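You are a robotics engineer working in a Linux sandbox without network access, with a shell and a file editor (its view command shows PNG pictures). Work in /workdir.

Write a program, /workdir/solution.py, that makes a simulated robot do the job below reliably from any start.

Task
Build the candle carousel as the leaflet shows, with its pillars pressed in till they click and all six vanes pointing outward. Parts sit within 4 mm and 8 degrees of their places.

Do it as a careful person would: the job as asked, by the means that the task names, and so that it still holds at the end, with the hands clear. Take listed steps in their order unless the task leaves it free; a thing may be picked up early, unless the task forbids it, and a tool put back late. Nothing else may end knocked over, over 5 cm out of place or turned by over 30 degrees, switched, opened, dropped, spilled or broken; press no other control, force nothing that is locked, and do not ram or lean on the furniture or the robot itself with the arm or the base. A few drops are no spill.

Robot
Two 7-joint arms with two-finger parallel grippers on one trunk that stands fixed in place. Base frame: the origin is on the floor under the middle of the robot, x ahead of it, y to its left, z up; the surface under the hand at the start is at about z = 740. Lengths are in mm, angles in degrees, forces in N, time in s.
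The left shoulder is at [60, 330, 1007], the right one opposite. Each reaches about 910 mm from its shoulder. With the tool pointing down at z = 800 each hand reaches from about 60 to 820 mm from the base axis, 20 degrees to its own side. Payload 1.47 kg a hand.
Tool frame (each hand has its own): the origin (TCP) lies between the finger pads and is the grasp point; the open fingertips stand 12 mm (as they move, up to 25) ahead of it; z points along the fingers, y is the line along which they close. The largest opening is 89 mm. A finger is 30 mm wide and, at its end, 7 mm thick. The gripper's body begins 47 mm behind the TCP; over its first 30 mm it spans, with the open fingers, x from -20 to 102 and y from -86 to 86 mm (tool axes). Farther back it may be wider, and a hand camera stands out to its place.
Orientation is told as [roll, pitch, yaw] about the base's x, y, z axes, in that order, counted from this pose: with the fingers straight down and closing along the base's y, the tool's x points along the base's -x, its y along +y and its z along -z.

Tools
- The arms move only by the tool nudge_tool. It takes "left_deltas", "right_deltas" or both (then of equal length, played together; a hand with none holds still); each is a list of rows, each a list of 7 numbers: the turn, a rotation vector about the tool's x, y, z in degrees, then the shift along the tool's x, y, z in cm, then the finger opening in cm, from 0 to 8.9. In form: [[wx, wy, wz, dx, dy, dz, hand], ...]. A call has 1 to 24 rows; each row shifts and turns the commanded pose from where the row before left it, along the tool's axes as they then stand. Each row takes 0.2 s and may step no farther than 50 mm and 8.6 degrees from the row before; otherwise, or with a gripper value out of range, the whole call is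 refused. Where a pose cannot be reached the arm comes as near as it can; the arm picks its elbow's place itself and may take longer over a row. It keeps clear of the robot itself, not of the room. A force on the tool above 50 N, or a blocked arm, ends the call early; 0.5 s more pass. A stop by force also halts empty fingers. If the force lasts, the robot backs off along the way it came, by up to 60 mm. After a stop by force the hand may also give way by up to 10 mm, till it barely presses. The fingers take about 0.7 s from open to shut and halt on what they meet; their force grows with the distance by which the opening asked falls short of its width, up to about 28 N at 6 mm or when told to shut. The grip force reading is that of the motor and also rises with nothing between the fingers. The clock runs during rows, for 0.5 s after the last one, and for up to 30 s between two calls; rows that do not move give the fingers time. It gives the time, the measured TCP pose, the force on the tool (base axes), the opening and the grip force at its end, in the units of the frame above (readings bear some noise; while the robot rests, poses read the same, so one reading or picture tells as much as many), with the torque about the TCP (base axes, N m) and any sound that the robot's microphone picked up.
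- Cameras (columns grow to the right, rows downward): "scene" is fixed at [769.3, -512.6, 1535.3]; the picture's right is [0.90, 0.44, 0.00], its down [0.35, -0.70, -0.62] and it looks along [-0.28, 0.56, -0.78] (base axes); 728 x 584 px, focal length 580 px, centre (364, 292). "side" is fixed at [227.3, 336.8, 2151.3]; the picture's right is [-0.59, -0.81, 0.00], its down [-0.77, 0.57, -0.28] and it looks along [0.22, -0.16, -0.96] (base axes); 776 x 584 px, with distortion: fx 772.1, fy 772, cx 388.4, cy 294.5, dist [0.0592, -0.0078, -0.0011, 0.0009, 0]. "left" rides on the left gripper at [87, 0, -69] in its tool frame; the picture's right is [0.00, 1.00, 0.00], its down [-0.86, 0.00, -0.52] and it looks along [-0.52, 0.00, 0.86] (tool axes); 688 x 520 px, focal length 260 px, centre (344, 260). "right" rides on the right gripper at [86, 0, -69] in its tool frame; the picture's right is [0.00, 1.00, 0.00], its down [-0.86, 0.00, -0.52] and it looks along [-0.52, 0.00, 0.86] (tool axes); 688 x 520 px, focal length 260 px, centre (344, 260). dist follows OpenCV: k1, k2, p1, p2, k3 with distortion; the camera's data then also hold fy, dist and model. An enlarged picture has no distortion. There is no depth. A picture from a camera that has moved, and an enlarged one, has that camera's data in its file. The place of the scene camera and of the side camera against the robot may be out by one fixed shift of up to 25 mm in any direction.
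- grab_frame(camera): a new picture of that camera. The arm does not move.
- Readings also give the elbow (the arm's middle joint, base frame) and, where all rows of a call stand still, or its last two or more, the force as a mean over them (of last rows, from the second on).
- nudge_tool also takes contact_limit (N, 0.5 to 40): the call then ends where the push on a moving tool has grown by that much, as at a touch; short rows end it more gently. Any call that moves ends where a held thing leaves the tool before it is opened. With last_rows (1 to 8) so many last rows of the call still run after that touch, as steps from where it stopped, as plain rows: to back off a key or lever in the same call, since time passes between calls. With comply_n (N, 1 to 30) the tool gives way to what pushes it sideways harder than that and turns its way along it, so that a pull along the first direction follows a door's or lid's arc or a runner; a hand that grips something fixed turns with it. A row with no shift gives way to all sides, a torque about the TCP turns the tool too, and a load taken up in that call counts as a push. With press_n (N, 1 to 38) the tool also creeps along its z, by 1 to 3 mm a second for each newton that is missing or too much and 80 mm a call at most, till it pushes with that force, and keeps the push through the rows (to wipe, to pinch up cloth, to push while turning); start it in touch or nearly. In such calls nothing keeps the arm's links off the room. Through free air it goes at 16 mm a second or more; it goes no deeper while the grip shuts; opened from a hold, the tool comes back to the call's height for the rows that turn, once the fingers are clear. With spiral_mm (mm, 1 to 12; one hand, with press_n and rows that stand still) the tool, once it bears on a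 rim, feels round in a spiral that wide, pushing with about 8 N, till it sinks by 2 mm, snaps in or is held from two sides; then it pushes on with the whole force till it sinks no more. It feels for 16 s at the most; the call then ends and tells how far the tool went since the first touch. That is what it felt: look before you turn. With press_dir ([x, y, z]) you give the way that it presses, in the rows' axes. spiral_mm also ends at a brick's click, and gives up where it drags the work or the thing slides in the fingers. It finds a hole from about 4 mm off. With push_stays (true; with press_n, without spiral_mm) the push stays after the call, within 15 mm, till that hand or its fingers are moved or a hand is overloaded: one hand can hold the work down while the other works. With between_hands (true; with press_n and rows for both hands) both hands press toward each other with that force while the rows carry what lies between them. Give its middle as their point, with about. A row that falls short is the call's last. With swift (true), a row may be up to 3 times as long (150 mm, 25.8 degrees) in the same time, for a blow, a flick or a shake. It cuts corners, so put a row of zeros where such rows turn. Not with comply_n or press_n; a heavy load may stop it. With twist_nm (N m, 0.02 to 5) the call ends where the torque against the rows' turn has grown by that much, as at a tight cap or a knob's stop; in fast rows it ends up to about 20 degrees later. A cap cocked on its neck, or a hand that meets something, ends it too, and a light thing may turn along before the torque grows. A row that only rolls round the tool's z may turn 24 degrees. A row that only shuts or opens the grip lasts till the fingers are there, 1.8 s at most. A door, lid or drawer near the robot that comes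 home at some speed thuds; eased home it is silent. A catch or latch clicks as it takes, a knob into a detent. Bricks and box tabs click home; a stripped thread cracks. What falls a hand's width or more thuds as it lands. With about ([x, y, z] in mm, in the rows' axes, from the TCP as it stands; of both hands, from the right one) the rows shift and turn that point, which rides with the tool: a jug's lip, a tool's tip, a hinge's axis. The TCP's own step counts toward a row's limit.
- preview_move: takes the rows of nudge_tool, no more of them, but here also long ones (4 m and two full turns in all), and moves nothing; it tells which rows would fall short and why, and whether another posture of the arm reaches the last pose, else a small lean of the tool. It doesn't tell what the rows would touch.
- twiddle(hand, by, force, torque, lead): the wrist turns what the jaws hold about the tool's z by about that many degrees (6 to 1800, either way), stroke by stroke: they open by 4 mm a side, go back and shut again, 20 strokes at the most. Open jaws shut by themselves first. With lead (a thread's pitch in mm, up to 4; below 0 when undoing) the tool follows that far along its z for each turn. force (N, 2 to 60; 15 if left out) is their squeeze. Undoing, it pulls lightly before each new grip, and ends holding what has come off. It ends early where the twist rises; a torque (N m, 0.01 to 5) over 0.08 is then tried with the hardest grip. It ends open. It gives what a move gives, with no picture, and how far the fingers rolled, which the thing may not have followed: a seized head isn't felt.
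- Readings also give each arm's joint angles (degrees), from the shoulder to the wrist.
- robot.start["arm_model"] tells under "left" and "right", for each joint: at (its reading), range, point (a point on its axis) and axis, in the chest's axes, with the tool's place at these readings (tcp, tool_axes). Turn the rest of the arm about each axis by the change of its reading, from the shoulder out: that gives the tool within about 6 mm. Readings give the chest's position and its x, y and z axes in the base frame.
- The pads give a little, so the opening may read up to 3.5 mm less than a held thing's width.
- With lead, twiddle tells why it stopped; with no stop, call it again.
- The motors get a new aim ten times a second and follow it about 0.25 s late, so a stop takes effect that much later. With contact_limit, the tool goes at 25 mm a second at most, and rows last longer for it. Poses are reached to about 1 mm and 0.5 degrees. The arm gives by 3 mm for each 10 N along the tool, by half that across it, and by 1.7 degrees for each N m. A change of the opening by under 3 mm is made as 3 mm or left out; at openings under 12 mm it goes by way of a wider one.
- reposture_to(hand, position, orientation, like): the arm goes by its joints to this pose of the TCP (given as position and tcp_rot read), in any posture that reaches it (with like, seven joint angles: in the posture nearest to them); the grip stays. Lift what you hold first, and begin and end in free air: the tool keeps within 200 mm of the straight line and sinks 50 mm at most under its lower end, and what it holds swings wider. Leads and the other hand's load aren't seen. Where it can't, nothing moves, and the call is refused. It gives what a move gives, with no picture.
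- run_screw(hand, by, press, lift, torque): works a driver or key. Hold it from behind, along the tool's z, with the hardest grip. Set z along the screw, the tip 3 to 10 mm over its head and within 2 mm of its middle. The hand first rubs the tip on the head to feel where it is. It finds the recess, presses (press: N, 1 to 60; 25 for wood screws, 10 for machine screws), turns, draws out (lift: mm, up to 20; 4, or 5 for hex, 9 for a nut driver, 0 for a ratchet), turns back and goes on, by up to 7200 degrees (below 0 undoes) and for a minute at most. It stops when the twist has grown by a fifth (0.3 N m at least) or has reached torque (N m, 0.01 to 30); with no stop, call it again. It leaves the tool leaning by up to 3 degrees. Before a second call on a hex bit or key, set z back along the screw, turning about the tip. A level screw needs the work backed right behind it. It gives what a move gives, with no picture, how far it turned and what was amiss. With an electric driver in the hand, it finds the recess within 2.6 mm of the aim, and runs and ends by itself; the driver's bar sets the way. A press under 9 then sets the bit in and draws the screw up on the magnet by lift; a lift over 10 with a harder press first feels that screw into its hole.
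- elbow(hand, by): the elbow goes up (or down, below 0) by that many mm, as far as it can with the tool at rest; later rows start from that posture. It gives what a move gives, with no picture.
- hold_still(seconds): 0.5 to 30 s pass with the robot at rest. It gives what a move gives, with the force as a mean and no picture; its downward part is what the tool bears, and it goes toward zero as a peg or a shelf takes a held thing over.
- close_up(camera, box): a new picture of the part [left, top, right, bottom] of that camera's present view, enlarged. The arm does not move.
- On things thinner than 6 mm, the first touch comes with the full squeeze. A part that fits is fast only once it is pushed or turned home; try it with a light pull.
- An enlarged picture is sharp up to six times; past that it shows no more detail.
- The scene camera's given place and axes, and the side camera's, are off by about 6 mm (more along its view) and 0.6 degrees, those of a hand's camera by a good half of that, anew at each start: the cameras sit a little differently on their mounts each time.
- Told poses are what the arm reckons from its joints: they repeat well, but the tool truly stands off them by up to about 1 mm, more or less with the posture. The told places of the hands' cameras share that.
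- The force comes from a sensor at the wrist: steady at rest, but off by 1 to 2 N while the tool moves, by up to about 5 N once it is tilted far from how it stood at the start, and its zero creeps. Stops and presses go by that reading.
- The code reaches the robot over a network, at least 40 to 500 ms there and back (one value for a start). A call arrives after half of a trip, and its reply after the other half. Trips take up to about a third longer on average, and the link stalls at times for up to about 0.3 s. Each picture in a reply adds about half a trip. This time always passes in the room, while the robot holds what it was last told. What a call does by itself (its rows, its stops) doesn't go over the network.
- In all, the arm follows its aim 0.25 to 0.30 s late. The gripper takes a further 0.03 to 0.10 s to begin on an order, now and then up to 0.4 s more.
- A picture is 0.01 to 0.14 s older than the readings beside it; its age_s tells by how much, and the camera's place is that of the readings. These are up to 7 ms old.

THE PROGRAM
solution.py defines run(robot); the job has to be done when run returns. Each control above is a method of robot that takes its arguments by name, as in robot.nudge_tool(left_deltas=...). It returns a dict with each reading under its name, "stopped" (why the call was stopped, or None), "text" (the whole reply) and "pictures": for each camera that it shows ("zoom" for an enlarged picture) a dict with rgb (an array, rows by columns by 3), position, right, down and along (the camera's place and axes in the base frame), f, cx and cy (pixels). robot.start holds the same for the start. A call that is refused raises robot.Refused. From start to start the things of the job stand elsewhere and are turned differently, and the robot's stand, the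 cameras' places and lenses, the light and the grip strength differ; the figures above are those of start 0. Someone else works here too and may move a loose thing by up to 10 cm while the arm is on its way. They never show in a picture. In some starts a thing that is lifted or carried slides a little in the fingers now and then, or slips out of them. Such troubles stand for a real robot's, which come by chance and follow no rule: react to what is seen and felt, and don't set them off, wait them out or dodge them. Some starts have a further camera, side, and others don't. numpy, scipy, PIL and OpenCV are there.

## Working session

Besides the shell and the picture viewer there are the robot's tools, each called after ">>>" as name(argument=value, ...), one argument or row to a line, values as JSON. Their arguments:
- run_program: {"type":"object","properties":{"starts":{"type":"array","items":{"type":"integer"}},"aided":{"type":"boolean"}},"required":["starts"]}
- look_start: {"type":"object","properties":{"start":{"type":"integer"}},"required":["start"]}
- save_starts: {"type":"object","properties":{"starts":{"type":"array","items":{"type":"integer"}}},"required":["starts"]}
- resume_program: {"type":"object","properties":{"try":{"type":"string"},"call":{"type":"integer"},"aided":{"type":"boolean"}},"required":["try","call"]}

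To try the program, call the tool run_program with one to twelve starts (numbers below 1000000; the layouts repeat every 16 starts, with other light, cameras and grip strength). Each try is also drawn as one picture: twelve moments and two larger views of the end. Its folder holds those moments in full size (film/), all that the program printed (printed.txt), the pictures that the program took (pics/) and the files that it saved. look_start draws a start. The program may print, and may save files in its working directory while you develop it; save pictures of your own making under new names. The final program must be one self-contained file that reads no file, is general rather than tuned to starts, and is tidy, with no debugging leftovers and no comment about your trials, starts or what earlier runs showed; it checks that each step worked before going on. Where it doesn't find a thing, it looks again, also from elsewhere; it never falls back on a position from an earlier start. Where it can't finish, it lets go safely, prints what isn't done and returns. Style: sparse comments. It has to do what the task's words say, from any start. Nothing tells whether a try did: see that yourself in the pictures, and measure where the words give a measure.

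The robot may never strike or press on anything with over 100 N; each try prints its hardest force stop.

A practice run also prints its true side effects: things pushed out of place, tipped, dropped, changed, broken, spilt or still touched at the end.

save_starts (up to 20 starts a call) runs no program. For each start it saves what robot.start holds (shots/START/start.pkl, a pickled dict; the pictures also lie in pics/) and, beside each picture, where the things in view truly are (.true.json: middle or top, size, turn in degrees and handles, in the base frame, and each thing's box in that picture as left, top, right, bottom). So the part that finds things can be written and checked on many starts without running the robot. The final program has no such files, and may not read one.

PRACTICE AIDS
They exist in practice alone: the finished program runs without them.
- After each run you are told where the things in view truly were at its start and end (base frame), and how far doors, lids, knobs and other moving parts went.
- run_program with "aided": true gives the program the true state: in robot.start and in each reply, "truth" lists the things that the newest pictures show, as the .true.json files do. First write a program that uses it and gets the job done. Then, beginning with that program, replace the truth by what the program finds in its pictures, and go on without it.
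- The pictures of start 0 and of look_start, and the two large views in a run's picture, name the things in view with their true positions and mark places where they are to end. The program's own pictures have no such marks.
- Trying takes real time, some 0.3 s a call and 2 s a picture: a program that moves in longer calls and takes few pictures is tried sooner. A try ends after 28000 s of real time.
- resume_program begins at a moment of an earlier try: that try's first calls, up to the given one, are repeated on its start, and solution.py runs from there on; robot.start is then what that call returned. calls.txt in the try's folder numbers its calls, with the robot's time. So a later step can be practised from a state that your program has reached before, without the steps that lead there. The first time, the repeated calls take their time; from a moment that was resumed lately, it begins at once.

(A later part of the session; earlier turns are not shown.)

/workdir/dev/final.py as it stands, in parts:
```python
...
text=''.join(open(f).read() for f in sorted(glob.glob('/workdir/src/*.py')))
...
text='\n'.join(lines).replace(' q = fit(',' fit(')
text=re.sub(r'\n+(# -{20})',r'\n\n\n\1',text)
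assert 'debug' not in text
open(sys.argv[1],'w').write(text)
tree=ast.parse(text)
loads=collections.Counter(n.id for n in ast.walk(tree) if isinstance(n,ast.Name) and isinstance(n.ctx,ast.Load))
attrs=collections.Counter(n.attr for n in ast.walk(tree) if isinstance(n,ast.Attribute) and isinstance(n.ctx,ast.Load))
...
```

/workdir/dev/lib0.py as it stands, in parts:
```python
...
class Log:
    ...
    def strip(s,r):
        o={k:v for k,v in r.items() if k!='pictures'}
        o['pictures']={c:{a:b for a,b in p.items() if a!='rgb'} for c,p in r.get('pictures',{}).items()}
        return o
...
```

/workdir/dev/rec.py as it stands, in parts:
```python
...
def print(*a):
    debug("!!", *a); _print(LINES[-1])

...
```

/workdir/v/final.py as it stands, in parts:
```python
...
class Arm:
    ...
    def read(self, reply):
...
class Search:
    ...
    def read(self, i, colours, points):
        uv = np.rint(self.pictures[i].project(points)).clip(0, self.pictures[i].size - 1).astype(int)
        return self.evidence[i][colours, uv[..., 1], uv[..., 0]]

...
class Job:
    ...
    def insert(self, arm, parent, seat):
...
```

View /workdir/v/a.png

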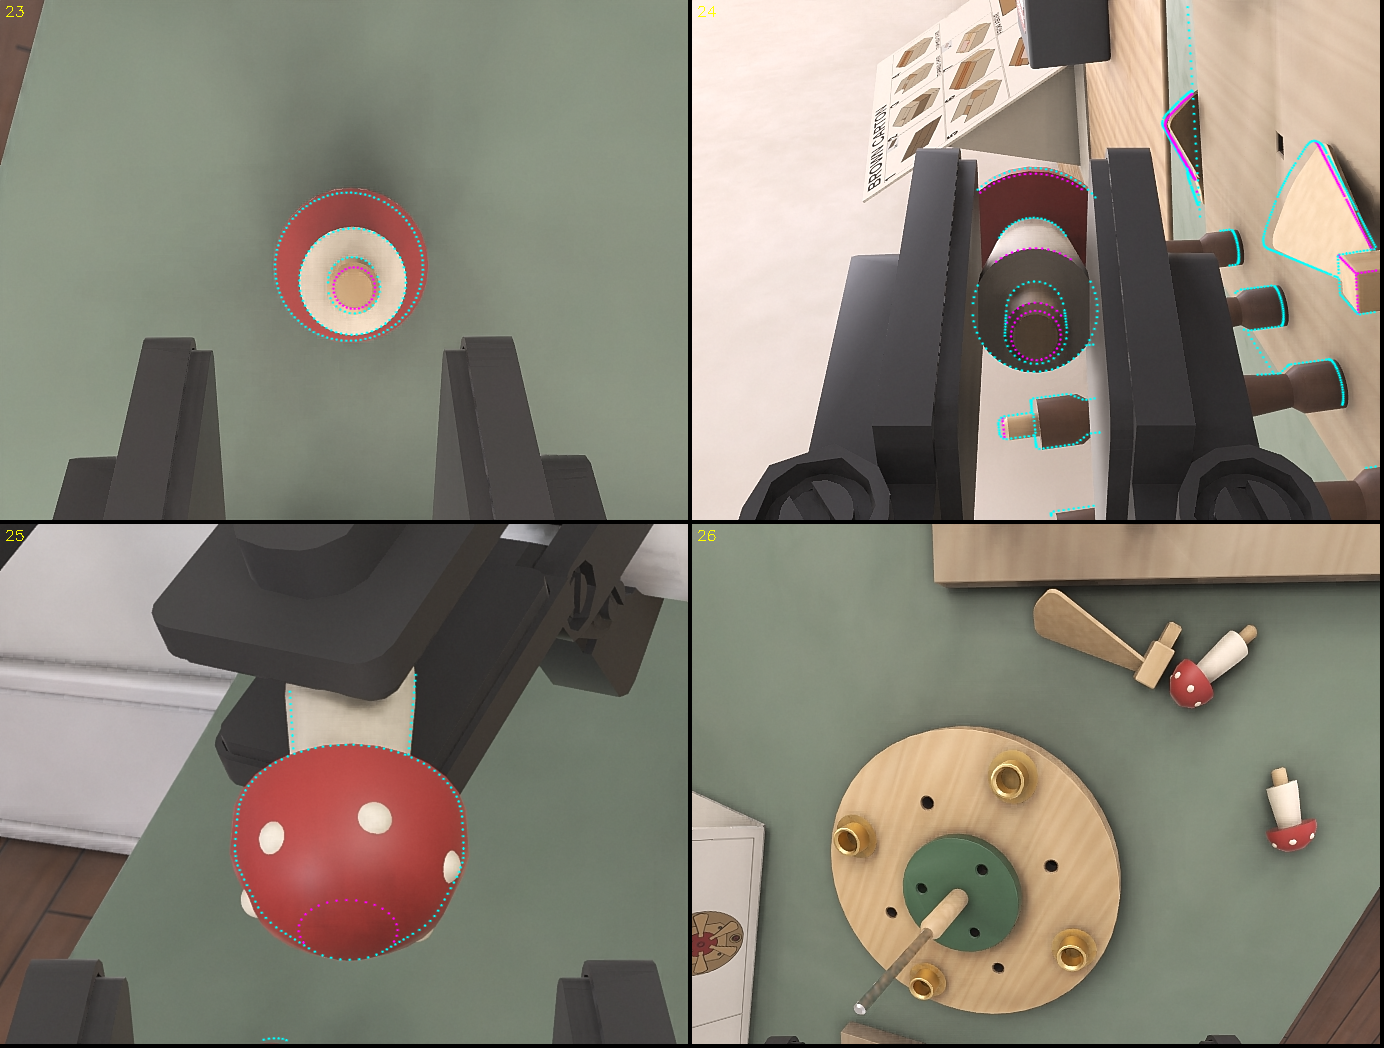

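```bash
cd /workdir && awk '$1>415 && $1<575' runs/023_start46/debug.txt | grep -v "rotor\|turntable" | cut -c1-130; echo; awk '$1>1045 && $1<1085' runs/023_start41/debug.txt | grep -v "rotor\| hub" | cut -c1-130; echo; awk '$1>1165 && $1<1215' runs/023_start44/debug.txt | grep -v "rotor\| hub" | cut -c1-130; cd dev;  python3 rv.py 23 46 39 40 41 52
```

```text
 419.0 c223 p39 pick pillar 0.83 [-0.8 -2.4 -0.3] [0.8 0.2 2.6]
 423.1 c224 p39 close False 0.83
 424.6 c225 p39 width 15.70 [-0.2 -0.7  0.8]
 426.6 c226 p39 seating right 0.56
 437.1 c231 p40 carousel 0.62 [-0.3  3.6  0.4] [-0.1  0.   0.2]
 437.1 c231 p40 held 0.63 [-0.2  0.4 -0.6] [ 0.4 -0.5  0.1] 1
 440.9 c234 p41 carousel 0.77 [0.  0.5 1. ] [-0.   0.   0.1]
 440.9 c234 p41 held 0.75 [ 0.1  0.5 -0. ] [ 0.4 -0.1  0.1] 1
 449.1 c237 p41 down 0 True 1.25 [0.2 0.7 0.4] [0. 0. 0.] [ -0.   -0.5 -10.7]
 453.9 c241 p42 carousel 0.79 [ 0.1 -0.1  0.2] [-0.2  0.  -0.2]
 453.9 c241 p42 check 0.90 [-0.2  0.1  1.2] [0.1 0.2 0.4]
 453.9 c241 p42 PLAN pillar right 1.30 16.00 [ 628. -167.  870.   -0.   -1. -172.] False
 465.4 c247 p43 pick pillar 0.82 [-0.6 -2.3 -0.4] [0.6 0.7 2. ]
 469.5 c248 p43 close False 0.84
 470.6 c249 p43 width 15.90 [0.2 0.  0.1]
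 472.6 c250 p43 seating right 0.48
 476.9 c254 p44 carousel 0.70 [-1.7 -1.3  0.5] [ 0.2 -0.1  0.3]
 476.9 c254 p44 held 0.60 [-0.1  0.5 -0.2] [-0.6  0.1 -0. ] 1
 480.4 c257 p45 carousel 0.79 [-0.3  0.   0.7] [ 0.3 -0.3 -0.4]
 480.4 c257 p45 held 0.78 [0.1 0.5 0.2] [ 0.7 -0.2 -0.1] 1
 488.3 c260 p45 down 0 True 0.99 [ 0.3 -0.2  1. ] [0. 0. 0.] [  0.4  -0.2 -11. ]
 492.3 c264 p46 carousel 0.83 [-0.2 -0.1  0.8] [ 0.3 -0.2 -0. ]
 492.3 c264 p46 check 0.89 [-0.1  0.1  0.1] [ 0.1  0.1 -0. ]
 492.3 c264 p46 PLAN pillar right 1.66 16.00 [ 606. -282.  863.   14.    2.   98.] False
 499.1 c268 p47 pick pillar 0.70 [-1.7 -1.7  0. ] [-0.5 -0.3 -0.3]
 503.3 c269 p47 close False 0.78
 504.3 c270 p47 width 15.70 [ 1.6 -0.2  0.7]
 506.4 c271 p47 seating right 0.67
 516.5 c276 p48 carousel 0.81 [ 1.7 -0.5  0.5] [-0.3  0.2 -0.1]
 516.5 c276 p48 held 0.59 [-0.3  0.5  3.4] [-0.1 -1.8  0.1] 1
 528.7 c283 p49 held 0.83 [0.5 1.3 1.2] [ 0.6 -1.4  0.6] 2
 536.3 c286 p50 carousel 0.81 [-0.2  0.1  0.3] [-0.2  0.2  0.1]
 536.3 c286 p50 held 0.82 [ 0.1 -0.1 -0.1] [-0.   0.1 -0. ] 1
 544.3 c289 p50 down 0 True 0.53 [-0.5  1.4  0. ] [0. 0. 0.] [  0.3   0.2 -11.5]
 548.5 c293 p51 carousel 0.84 [ 0.1 -0.1  0.3] [-0.2  0.1 -0. ]
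 548.5 c293 p51 check 0.93 [0.1 0.1 0.3] [ 0.1 -0.1 -0. ]
 559.6 c299 p52 carousel 0.83 [ 1.1 -2.4  0.9] [-0.  -0.2  0.1]
 563.8 c300 p52 touch True 0.19
 566.1 c301 p52 heard snap
 566.1 c301 p52 press 22.00 1 -1.31 [-3.6  1.7 22.2]
 570.7 c306 p53 carousel 0.84 [-1.8 -0.2  0.5] [-0.  -0.2  0. ]

1058.6 c513 p81 held 0.45 [-0.  -0.6 23.9] [ 0.6 -0.4  0.2] 1
1060.0 c515 p82 held 0.73 [-0.2 -0.6 -0.2] [0.3 0.4 0.9] 2
1068.8 c519 p83 take 0.82 [-0.1  0.5 -0.5] [ 0.3 -0.3  0.1]
1073.2 c520 p83 close False 0.77
1074.8 c521 p83 width 12.40 [ 1.9  1.5 -0.5]
1080.1 c524 p83 seating left 1.66

1179.7 c570 p88 carousel 0.74 [-0.4 -0.5  0.2] [-0.1 -0.2 -0.5]
1179.7 c570 p88 held 0.88 [ 0.  -0.5 -0.1] [-0.9  0.3 -0.2] 1
1183.7 c573 p89 carousel 0.76 [0.1 0.  0.5] [-0.1 -0.1 -0. ]
1183.7 c573 p89 held 0.87 [-0.2 -0.1 -0.1] [-0.2  0.1 -0.1] 1
1192.0 c576 p89 down 0 True -0.26 [0.1 0.4 2.1] [0. 0. 0.] [ -0.1  -0.6 -11. ]
1196.5 c580 p90 carousel 0.72 [ 0.3 -0.1  0.4] [-0.2 -0.   0.1]
1196.5 c580 p90 check 0.73 [ 0.6 -0.5  0.8] [ 1.1  7.  -4.3]
1208.9 c589 p92 carousel 0.76 [ 0.1  0.3 -0.4] [-0.1 -0.   0.2]
1208.9 c589 p92 check 0.91 [ 1.6 -0.   0.8] [-0.1  3.4  0.3]
1208.9 c589 p92 PLAN vane right 14.37 12.00 [ 628. -386.  770.   64.  -19. -117.] False
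```

View /workdir/v/a.png

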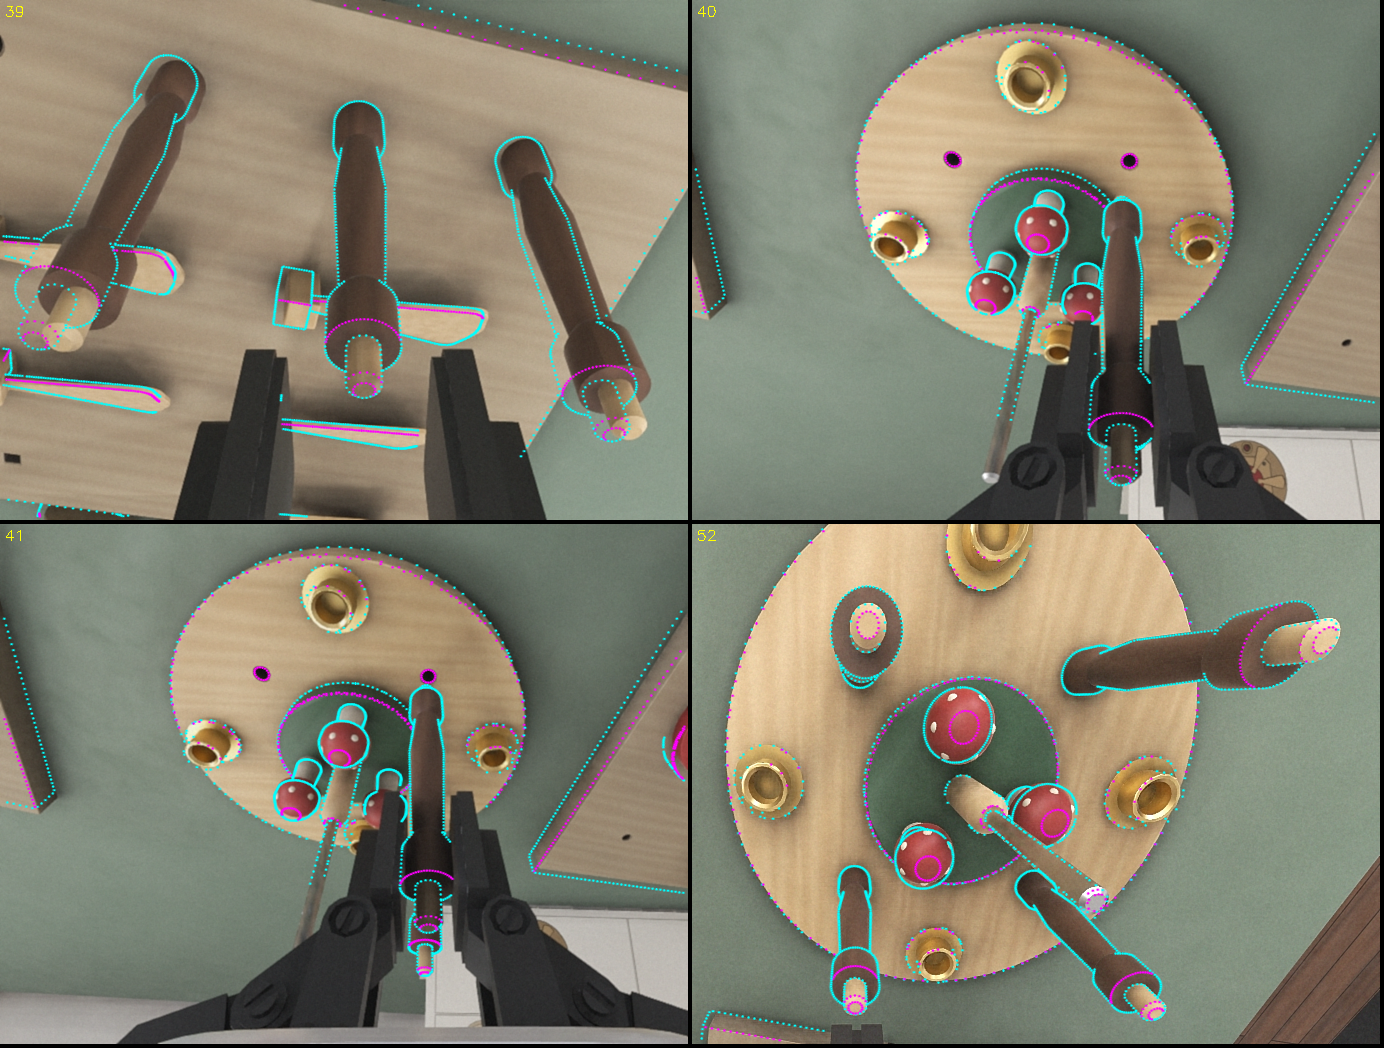

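```bash
cd /workdir && cat > dev/wrap.py <<'EOF'
"""Wraps long code lines with visual indent; the syntax tree stays the same."""
import ast,io,tokenize,keyword
LIMIT=120
BEFORE={'for':0,'if':1,'else':1.5,'or':2,'and':2.5,'+':4,'-':4,'|':4,'&':4,'*':6,'/':6,'@':6,'>':3.5,'<':3.5}
def options(text,row):
    toks=[t for t in tokenize.generate_tokens(io.StringIO(text).readline) if t.type not in (tokenize.NL,tokenize.COMMENT)]
    stack=[]
    for prev,t in zip(toks,toks[1:]):
        if prev.type==tokenize.OP and prev.string in '([{': stack.append(prev.end[1] if t.start[0]==prev.end[0] else t.start[1])
        if prev.type==tokenize.OP and prev.string in ')]}': stack.pop()
        if t.start[0]!=row or prev.end[0]!=row: continue
        operand=prev.string in ')]}' or prev.type in (tokenize.NUMBER,tokenize.STRING) or prev.type==tokenize.NAME and (not keyword.iskeyword(prev.string) or prev.string in ('True','False','None'))
        rank=3 if prev.string==',' else BEFORE.get(t.string) if operand else None
        if rank is not None: yield len(stack),rank,prev.end[1],t.start[1],stack[-1] if stack else None
def expression(text,row):
    for n in ast.walk(ast.parse(text)):
        if isinstance(n,ast.stmt) and n.lineno==row:
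            v=getattr(n,'test',None) or getattr(n,'iter',None) or getattr(n,'value',None)
            if v is not None and v.lineno==row: return v,isinstance(n,ast.If)
    return None,False
def wrap(text):
    want=ast.dump(ast.parse(text)); skip=set()
    while True:
        lines=text.split('\n'); row=next((i+1 for i,l in enumerate(lines) if len(l)>LIMIT and l not in skip),None)
        if row is None: break
        line,found=lines[row-1],[]
        v,is_if=expression(text,row)
        for depth,rank,end,start,col in options(text,row):
            if depth: a,b=line[:end],' '*col+line[start:]
            elif v is not None and v.end_lineno==row and v.col_offset<end<v.end_col_offset:
                c,e=v.col_offset,v.end_col_offset; pad=c+1
                if is_if and line.lstrip().startswith('if') : pad+=4
                a,b=line[:c]+'('+line[c:end],' '*pad+line[start:e]+')'+line[e:]
            else: continue
            if len(a)<=LIMIT and len(b)<len(line):
                tiny=max(0,22-len(b.strip()))*.35+max(0,22-len(a.strip()))*.35
                found.append((depth*7+rank+tiny+(len(b)>LIMIT)*9+abs(len(a)-len(b))/40+(len(b)-len(b.lstrip()))/25,a,b))
        for _,a,b in sorted(found):
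            new='\n'.join(lines[:row-1]+[a,b]+lines[row:])
            try: same=ast.dump(ast.parse(new))==want
            except SyntaxError: same=False
            if same: text=new; break
        else: skip.add(line); print('LEFT',row,line.strip()[:150])
    return text
EOF
python3 - <<'EOF'
s=open('/workdir/dev/final.py').read()
s=s.replace("assert 'debug' not in text\n","assert 'debug' not in text\nsys.path.insert(0,'/workdir/dev'); from wrap import wrap\nopen('/workdir/v/unwrapped.py','w').write(text); text=wrap(text)\n")
open('/workdir/dev/final.py','w').write(s)
EOF
python3 dev/final.py v/final.py; diff v/unwrapped.py v/final.py | grep '^>' | cut -c3- | head -130
```

```text
LEFT 602 """The least gap of wrist and forearm from the things, and of the arm from the other, whose tool is at `other`."""
LEFT 985 `shift` and `tilt` are the expected errors along and about the axes of `frame`; `guess` is the start, in units of these.
LEFT 1068 """Turns a rotor till its holes and its load cover just those parts of its face that are black or of the load's colours."""
LEFT 1448 """The cost of what stands near the gripper as it comes along its axis and rises with the part, or hides the point."""
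LEFT 1663 """A pose for the held part, best lying on a free patch with its top toward the shoulder, else back where it was taken."""
LEFT 1752 """Finds the base, the boards, the leaflet and the loose parts; the first time it also calibrates the cameras."""
2282 lines, longest 127 over 140: 0
                e = e[other.outside(e[:, 0]) > (0.05 if other.colour == piece.colour else -0.05)
                      - (e[:, 1, 2] ** 2 > 0.5) * 0.04]
        self.area, self.holes = (len(mixed) * spacing ** 2,
                                 np.array([rows[:, 0].mean(0) for rows in holes]).reshape(-1, 3))
             + [lathe(profile, ANY, at, 24) for at in polar(CUP_RING, CUP_ANGLES)
                for profile in ([(16, 0), (16, 2)], [(10.5, 2), (10.5, 16)])],
             [hole(at, 3.95) for at in polar(PILLAR_RING, PILLAR_ANGLES, -1)] + [hole(-Z, 3.0)],
             4, 3.0, [pose(p=BASE_TOP * Z)], 0)
TURNTABLE = Shape("turntable",
                  [lathe([(43, 0), (43, 11.5), (42.5, 12)], GREEN), lathe([(7, 12), (7, 61), (4, 66)], WOOD),
                                lathe([(2.5, 66), (2.5, 144.3), (1.8, 145)], sides=16),
                   lathe([(1.8, -16), (2.5, -15.3), (2.5, 0)], sides=16)],
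TOADSTOOL = Shape("toadstool",
                  [lathe([(12, 23.8), (12, 28.3), (9.8, 33.3), (5, 38.2)], RED), lathe([(7.5, 0), (5.6, 23.8)], WHITE),
                                lathe([(2.8, -8.7), (3.5, -8), (3.5, 0)], WOOD, sides=16)],
                  spacing=1.0, seats=SEATED, lies=30)
                          lathe([(5.3, 87), (8, 92), (8, 105)], BROWN),
                          lathe([(3.6, 105), (3.6, 115.5), (2.2, 117)], WOOD, sides=16),
PLATE = Shape("top plate",
              [Piece([turn(Z, a) @ (64, y, z) for a in CUP_ANGLES for y in (-46, 46) for z in (0, 8)], PALE),
              [hole(at, 4.3) for at in polar(PILLAR_RING, PILLAR_ANGLES, 8)]
              + [hole(22 * Z, 3.5)], 4, 2.0, [pose(p=8 * Z)])
CANDLE = Shape("candle",
               [lathe([(6.2, 0), (6.9, 1), (6.9, 66), (2, 74)], RED), lathe([(0.55, 74), (0.55, 79)], sides=8)],
VANE = Shape("vane", [blade(), block((-5.9, 5.9), (-5.9, 5.9), (0, 19.9), PALE),
                      block((-3.5, 3.5), (-3.5, 3.5), (-10.7, 0), PALE)],
LEAFLET = Shape("leaflet", [Piece(grid((0, 304), (-215, 215), (-3, 0)) @ turn(Y, -60.0).T, PAPER)],
                (), 1, 6.0, SEATED, 0)
    points = np.concatenate([grid(*(np.linspace(*span, k) for span, k in zip(box, n)))
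                             for box, n in zip(gripper_boxes(opening), counts)])
        t4 = (np.sign(now)
              * np.degrees(np.arccos(((upper ** 2 + fore ** 2 - span ** 2) / (2 * upper * fore)).clip(-1, 1))) - now)
        t5, t6, found = two_turns(self.axes[4], self.axes[5], ((s - wrist)[..., None, :] @ hand)[..., 0, :],
                                  (s - e) @ r4 + e - w, branch)
        strain = np.where((spare > least) & (room > 10) & (swivel < 35),
                          strain + np.clip((30 - q[..., 2]) / 25, 0, 2), np.inf)
                error = np.c_[(goal - tool)[:, :3, 3] / 300,
                              np.cross(tool[:, :3, :3], goal[:, :3, :3], axis=1).sum(-1) / 2]
        return lambda points: heights[tuple(np.moveaxis(np.rint(points[..., :2]
                                                                - corner).clip(0, (1399, 1999)).astype(int),
                                                        -1, 0)[::-1])]
        if (self.held and self.opening == 0
                and ("left the tool" in (reply["stopped"] or "") or self.width < 0.4 * self.grasp.width)):
        return np.stack([backed(tools, d)[:, :3, 3] for d in (5, 110, 215, 275)]
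                        + [wrist + (elbow - wrist) * s for s in (0, 0.3, 0.6, 1)]
        gap = np.minimum(world.gaps(way, opening or self.opening or self.width, things),
                         self.link_gaps(way, things, self.other.tool))
        shifts = (np.r_[[Z, -tool[:3, 2]], slanted][:, None]
                  * np.array([4, 9, 15, 22, 30, 39, 49, 60, 72, 85, 100, 116, 134])[:, None])
            detour = (self.rng.normal(size=(2, 6)) * (70, 70, 35, 8, 8, 25) * self.rng.random()
                      + self.rng.uniform(0, 170) * np.eye(6)[2])
        costs += (4 * np.maximum(0, self.kin.swivel(points[:, 3], points[:, 5]) - 25)
                  + 6 * np.maximum(0, 20 - room[:, -1]))
        return np.all(gap >= np.minimum(margin,
                                        np.minimum(gap[0] + 0.1 * gone, gap[-1] + 0.1 * (gone[-1] - gone)) - 1.5))
                        if not any("fall short" in key
                                   for key in self.robot.preview_move(**{self.side
                                                                         + "_deltas": self.rows(thinned(way, 25))})):
        place, here = (np.array([max(self.world.low[0] + 70, 430), 170 * np.sign(self.home[1, 3]), 1060]),
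                       coordinates(self.tool))
        self.gripper = [Piece(apply(hand.tool, grid(*box) * (1, side, 1)))
                        for hand in (arm, arm.other) if apart(hand.tool, arm.tool)[0] < 250
        rays = (np.insert((grid(*map(np.arange, self.size)) - self.centre) / self.f, 2, 1, axis=1)
                @ self.camera[:3, :3].T)
    return cv2.remap(image, np.float32(uv[..., 0]), np.float32(uv[..., 1]),
                     cv2.INTER_LINEAR, borderMode=cv2.BORDER_REPLICATE)
                cost += (6 * np.exp(-(apart(tools, picture.tool)[1] / 65) ** 2)
                         + 5 * np.exp(-(between(r[:, :, 2], picture.tool[:3, 2]) / 28) ** 2))
        gap = np.minimum(arm.world.distance(line, arm.world.standing()),
                         box_distance(gripper_boxes(arm.other.width), apply(inv(arm.other.tool), line)))
        for tool in (tool for far in (distance, distance + 120)
                     for tool in self.viewpoints(point, far, before, varied, slants)):
    rows = np.flatnonzero((rim | shape.crease & (np.minimum(one, two) > 0.12))
                          & (np.abs(np.sum(shape.edges[:, 1] * view, 1)) < 0.95))
    rows = rows[picture.sees(apply(thing.pose, shape.edges[rows, 0] + np.outer(shape.mouth[rows], Z)),
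                             [thing] + others)]
        values = np.mean([sample(picture.blurred(level), line + along[:, None] * s * 2 ** level)
                          for s in (-1.2, 0, 1.2)], 0)
        slope = (norm(values[:, 2:] - values[:, :-2], axis=2)
                 / (values[:, 1:-1].mean(2) + 25) / (2 * step[:, None]) * 2 ** level)
        worth = np.where((middle >= slope[:, :-2]) & (middle > slope[:, 2:]),
                         middle ** 2 / (middle ** 2 + 0.045 ** 2), 0)
        worth *= np.where(rim[:, None],
                          0.25 + 0.75 * picture.likeness(thing.shape.edge_colours[rows][:, None], inward), 0.6)
        i, k = (np.arange(len(rows)),
                (worth * np.exp(-0.5 * (self.STEPS[2:-2] * (step / width)[:, None]) ** 2)).argmax(1))
        shift = (self.STEPS[k + 2]
                 + np.clip(0.5 * (low - high) / np.minimum(low - 2 * top + high, -1e-9), -1, 1)) * step
            rates = np.c_[m.normals @ frame[:3, :3],
                          np.cross(m.points - apply(frame, x[:3]), m.normals) @ frame[:3, :3], m.rim]
    hits = [(np.minimum(m.worth / 0.5, 1)
             * np.exp(-0.5 * (m.error / np.hypot(0.45, 0.9 * m.pixel)) ** 2))[m.rim | m.mouth] for m in found]
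            quality = fit(things, pictures, world, wide[:3], wide[3:], 4.0,
                          frame, rng.normal(size=6) * 0.8 * (i > 0)) - 0.1
    holes = np.array([at for at in shape.holes
                      if all(norm((at - t.seat[:3, 3])[:2]) > 2 for t in world.things if t.parent is thing)])
        dark = (dark
                + sample(cv2.GaussianBlur(np.float32(spots), (0, 0), blur),
                         picture.project(apply(poses, holes)).reshape(len(steps) ** 2, -1, 2)).reshape(len(poses),
                                                                                                       -1).sum(1))
    marks = ([apply(rotor.pose, at + polar(4.3, np.arange(0, 360, 45.0))) for at in rotor.shape.holes]
             + hulls(family[1:]))
    before = [t for t in world.things
              if t not in family and t.middle[2] > apply(rotor.pose, disc.high)[2] and t.shape is not TURNTABLE]
        face = (picture.cover([apply(rotor.pose, disc.vertices[disc.vertices[:, 2] > 6])])
                > picture.cover(hulls(before) + hulls([rotor])[1:]) | picture.fingers)
            quality = fit([rotor], pictures, world, (0.6, 0.6, 0.4), (play, play, 2),
                          2.5, start @ pose(p=height * Z), np.r_[0, 0, 0, lean])
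                    copy.pose = (copy.pose
                                 @ upright(np.zeros(3), -90 * np.round(angle_about(Z, first, copy.pose[:3, 0]) / 90)))
                rows.append(np.sum((uv - m.uv) * m.across, 1) * m.pixel
                            * np.sqrt(m.weight) * (np.abs(m.local[:, 2] + 1) < 1.5) * 2)
        self.points = grid(np.arange(100, 1400, self.STEP), np.arange(-900, 950, self.STEP),
                           [height]).reshape(1300 // self.STEP, -1, 3)
            share = (np.all((uv > 0) & (uv < picture.size - 1), 2) * (depth > 50) * sample(clear, uv)
                     * picture.f / norm(self.points - picture.camera[:3, 3], axis=2))
            total, weight = (total + share * picture.likeness(np.array([TABLE, WOOD, PAPER])[:, None, None], uv),
                             weight + share)
        _, labels, boxes, _ = cv2.connectedComponentsWithStats(cv2.morphologyEx(np.uint8(self.table > 0.4),
                                                                                cv2.MORPH_OPEN, np.ones((7, 7))))
            inside, rim, ring = (np.float32(mask / mask.sum())
                                 for mask in (edge & (out < 0), edge & (out < 0) & (out > -7),
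                                              edge & (out > 3) & (out < 20)))
            score = cv2.filter2D(self.paper if shape is LEAFLET
                                 else self.wood, -1, inside * (shape is not BOARD) + 0.3 * rim - 0.5 * ring)
        cells = grid(*(np.arange(max(c - radius, a - 10), min(c + radius, b + 10), step)
                       for c, a, b in zip(centre, world.low, world.high)), [0])
            around = (keys
                      + polar(np.ptp(shape.pieces[0].vertices[:, 1]) * 0.3 * (shape is not VANE), CUP_ANGLES)[:, None])
            votes = np.mean([self.read(i, shape.pieces[0].colour, around).clip(0, 1).mean(0) ** 0.3
```

```bash
cd /workdir && diff v/unwrapped.py v/final.py | grep '^>' | cut -c3- | tail -n +131
```

```text
                             for i in range(len(self.pictures))], 0) * 2 - 1
            tries = np.concatenate([best,
                                    pose(spin(steps[0] * tilt), centres + steps[1] * shift) @ pose(p=-centres) @ tries])
        for free, bonus, enough in ((np.array([0.06, 0.06, 1]), 0.07, 0.9),
                                    (np.ones(3), 0, 0.75), (np.full(3, 2.5), -0.03, 0)):
            thing.pose = self.polish(at, shift * (1, 1, min(free[0], 1.5)), 9 * free * min(1, 50 / shape.radius), 6
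                                     if free[0] <= 1 else 10)
                thing.quality -= (0.05 * max(self.relief(corners).min() - corners[:, 2].min() - 3, 0)
                                  + (not shape.may_lie(thing.pose)))
        while (left.any() and len(tried) < (7 if shape.order == 1 else 4)
               and not any(t.quality > 0.88 and t.pose[2, 2] > -0.5 for t in tried)):
        _, self.typical, self.attitude = np.unique(tools[:, :3, :3].round(2) + 0, axis=0,
                                                   return_index=True, return_inverse=True)
        anchor, slant, flip, depth, side = grid(range(len(anchors)), [*range(0, 360, 15), -7, 7],
                                                (0, 180)[:1 + (shape is VANE)],
                                                (2.5, 5, 8, 12, 18), (-11, -7, -3, 0, 3, 7, 11)
                                                if width == 12 or shape is TOADSTOOL else (-8, 0, 8)).T
        tools = (frame @ pose(turn(Y, slant) @ DOWN @ turn(Z, flip), anchors[anchor.astype(int)])
                 @ pose(p=np.c_[side, 0 * side, depth - end]))
        for opening, back, points, least in [(width + 1.6, 0, shape.sparse, 0.3),
                                             (width + 1.6, 0, shape.cloud[::2], 0.3)] + [
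            keep = keep[box_distance(gripper_boxes(opening), apply(inv(backed(tools[keep], back)), points)).min(1)
                        > least]
        keep = keep[shape.distance(apply(backed(tools[keep], tip(opening) - end), gripper_points(opening)), 3.0).min(1)
                    > 1.5]
        PILLAR: [round_pinch(16.0, 92, 105, [98]), round_pinch(14.4, 34, 56, [45], 0.7),
                 round_pinch(16.0, 0, 14, [7], 1)],
               (BLADE @ upright(np.zeros(3), 90.0), 12.0,
                apply(inv(BLADE @ upright(np.zeros(3), 90.0)), post_points[:, (1, 0, 2)]),
                np.outer((9.7, 7.7), Z), 0.5),
               (BLADE @ pose(turn(X, 90.0)), 2.0, blade_points,
                np.array([(32, 0, 0), (48, 0, 0), (58, 0, 0), (52, 0, 8), (52, 0, -8)]), 1.5)],
    return (cost + (lean / easy_lean) ** 2 + (np.maximum(slant - 1.6 * easy_lean, 0) / 13) ** 2
            + (np.maximum(25 - slant, 0) / 20) ** 2)
    cost[ok] += (np.where(gap > 12, 2 * np.exp(-np.abs(gap) / 20), np.inf)
                 + 0.15 * arm.kin.best(way)[0]).reshape(3, -1).sum(0)
        self.things = [t for t in (*arm.world.standing(part), *phantoms)
                       if norm(t.middle - at[:3, 3]) < t.shape.radius + 700]
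        self.values = 0.8 + strain_of(arm, typical.reshape(-1, 4, 4), self.middle,
                                      least=-15).reshape(typical.shape[:2])[grasps.attitude]
                self.values[at] = (strain_of(self.arm, self.tools[at], self.middle)
                                   + crowding_of(self.arm, self.tools[at], opening,
                                                 self.things, self.rise, self.middle))
    return box_distance(gripper_boxes(my_opening),
                        apply(inv(mine) @ theirs, gripper_points(their_opening, dense))).min(-1)
            gaps += [*hands_gap(tools, opening, b.tool, b.width, True),
                     *hands_gap(b.tool, b.width, tools, opening, True)]
    lean = sum((between(t[:, :3, 2], -Z) / 50) ** 2 - 2 * t[:, 1, 2] * -np.sign(g.arm.home[1, 3])
               for t, g in ((gives, giver), (takes, taker)))
    spots = grid(max(world.low[0] + 110, 400) + np.array([0, 90]),
                 (-150, 0, 150), world.table + np.array([130, 210, 290]))
    cost = (np.repeat(risk, len(turns))
            + sum(strain_of(g.arm, poses @ g.tool, apply(poses, shape.middle), 55.0) for g in (giver, taker)))
               and g.arm.link_gaps(way, things, other[0], True).min() > 5
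               for g, way, other in zip((giver, taker), ways, ways[::-1])):
                gaps = np.minimum(hands_gap(giver.tool, giver.width, tools, opening_for(width)),
                                  hands_gap(tools, opening_for(width), giver.tool, giver.width))
                pairs += [(giver.cost + t.cost + (between(t.tool[:3, 2], giver.tool[:3, 2]) / 75) ** 2
                           + 9 * np.exp(-gap / 4), giver, t)
                best = cheapest([best, Route(5 + giver.cost + taker.cost + 0.5 * cost
                                             + 9 * np.exp(-gap / 4), giver, taker, at)])
            cost[ok] += crowding_of(arm, tools[ok], opening, arm.world.standing(),
                                    STEP_OF[shape].depth + 14, middles[ok[0]])
    tools = tool_pose([[*top, *polar(lean, a)[:2], yaw] for lean in (0, 8, 15)
                       for a in range(0, 360, 45 if lean else 360) for yaw in range(0, 360, 20)])
    level = ((np.ptp(floor, axis=1) < 1)
             & np.all((rings[..., :2] > world.low + 25) & (rings[..., :2] < world.high), (1, 2)))
    room = np.min([t.shape.distance(apply(inv(t.pose), over), 300.0) for t in world.standing() if t.shape is not BOARD],
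                  (0, 1)) - radius
    awkward = (4 * np.exp(-np.abs(room) / 50)
               + (norm(spots - (450, 0.4 * arm.kin.shoulder[1], world.table), axis=1) / 250) ** 2)
    cost = (np.r_[awkward[spot] + 8 * (rest == len(rests) - 1), np.full(len(back), 16.0)]
            + strain_of(arm, tools, middles))
        if (np.isfinite(cost[i])
                and crowding_of(arm, tools[i, None], opening, arm.world.standing(), 35.0, middles[i])[0] < 12):
            spots = grid(world.low[0] + np.array([140, 400]),
                         np.linspace(world.low[1] + 170, world.high[1] - 150, 4), [world.table])
        for rotor in ([t for t in rotors if t.shape is HUB or not any(p.parent for p in world.all(PLATE))]
                      if quality >= 0.35 else ()):
        return max(offsets,
                   key=lambda offset: np.exp(-0.5 * np.sum((offset + self.errors)[:, :2] ** 2, 1)) @ self.weights)
        pictures = [eyes.snap(arm, self.part,
                              *(arm.world.family(self.parent) if self.parent.shape is BASE else [self.parent]))]
        hovers = np.array([self.tool_at(self.depth + 14 + 24 * share, -unit(self.sight * (1, 1, 0)) * peek * share)
                           for share in (1, 0.6, 0.3, 0)])
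                    routes[part] = cheapest([routes[part],
                                             handover(pick.usable(30), place, self.world)._replace(seat=seats[i])])
            routes[part] = cheapest([routes[part]] + [Route(25 + grasp.cost, grasp) for pick in picks[part]
                                                      if routes[part].cost > 25 for grasp in pick.usable(10)])
        arm.glide(shifted(arm.tool, 18 * Z),
                  shifted(arm.tool, max(32, STEP_OF[part.shape].depth + 6) * Z), step=(4, 10))
        arm.glide(shifted(arm.tool, (8 - height) * Z),
                  shifted(arm.tool, (-5 - height) * Z), step=(3, 1), contact_limit=3.0)
            print("Not done: %s (%d not in place, %d not clicked)" % (step.shape.name, len(self.free_seats(step)),
                                                                      len(self.unclicked(step))))
```

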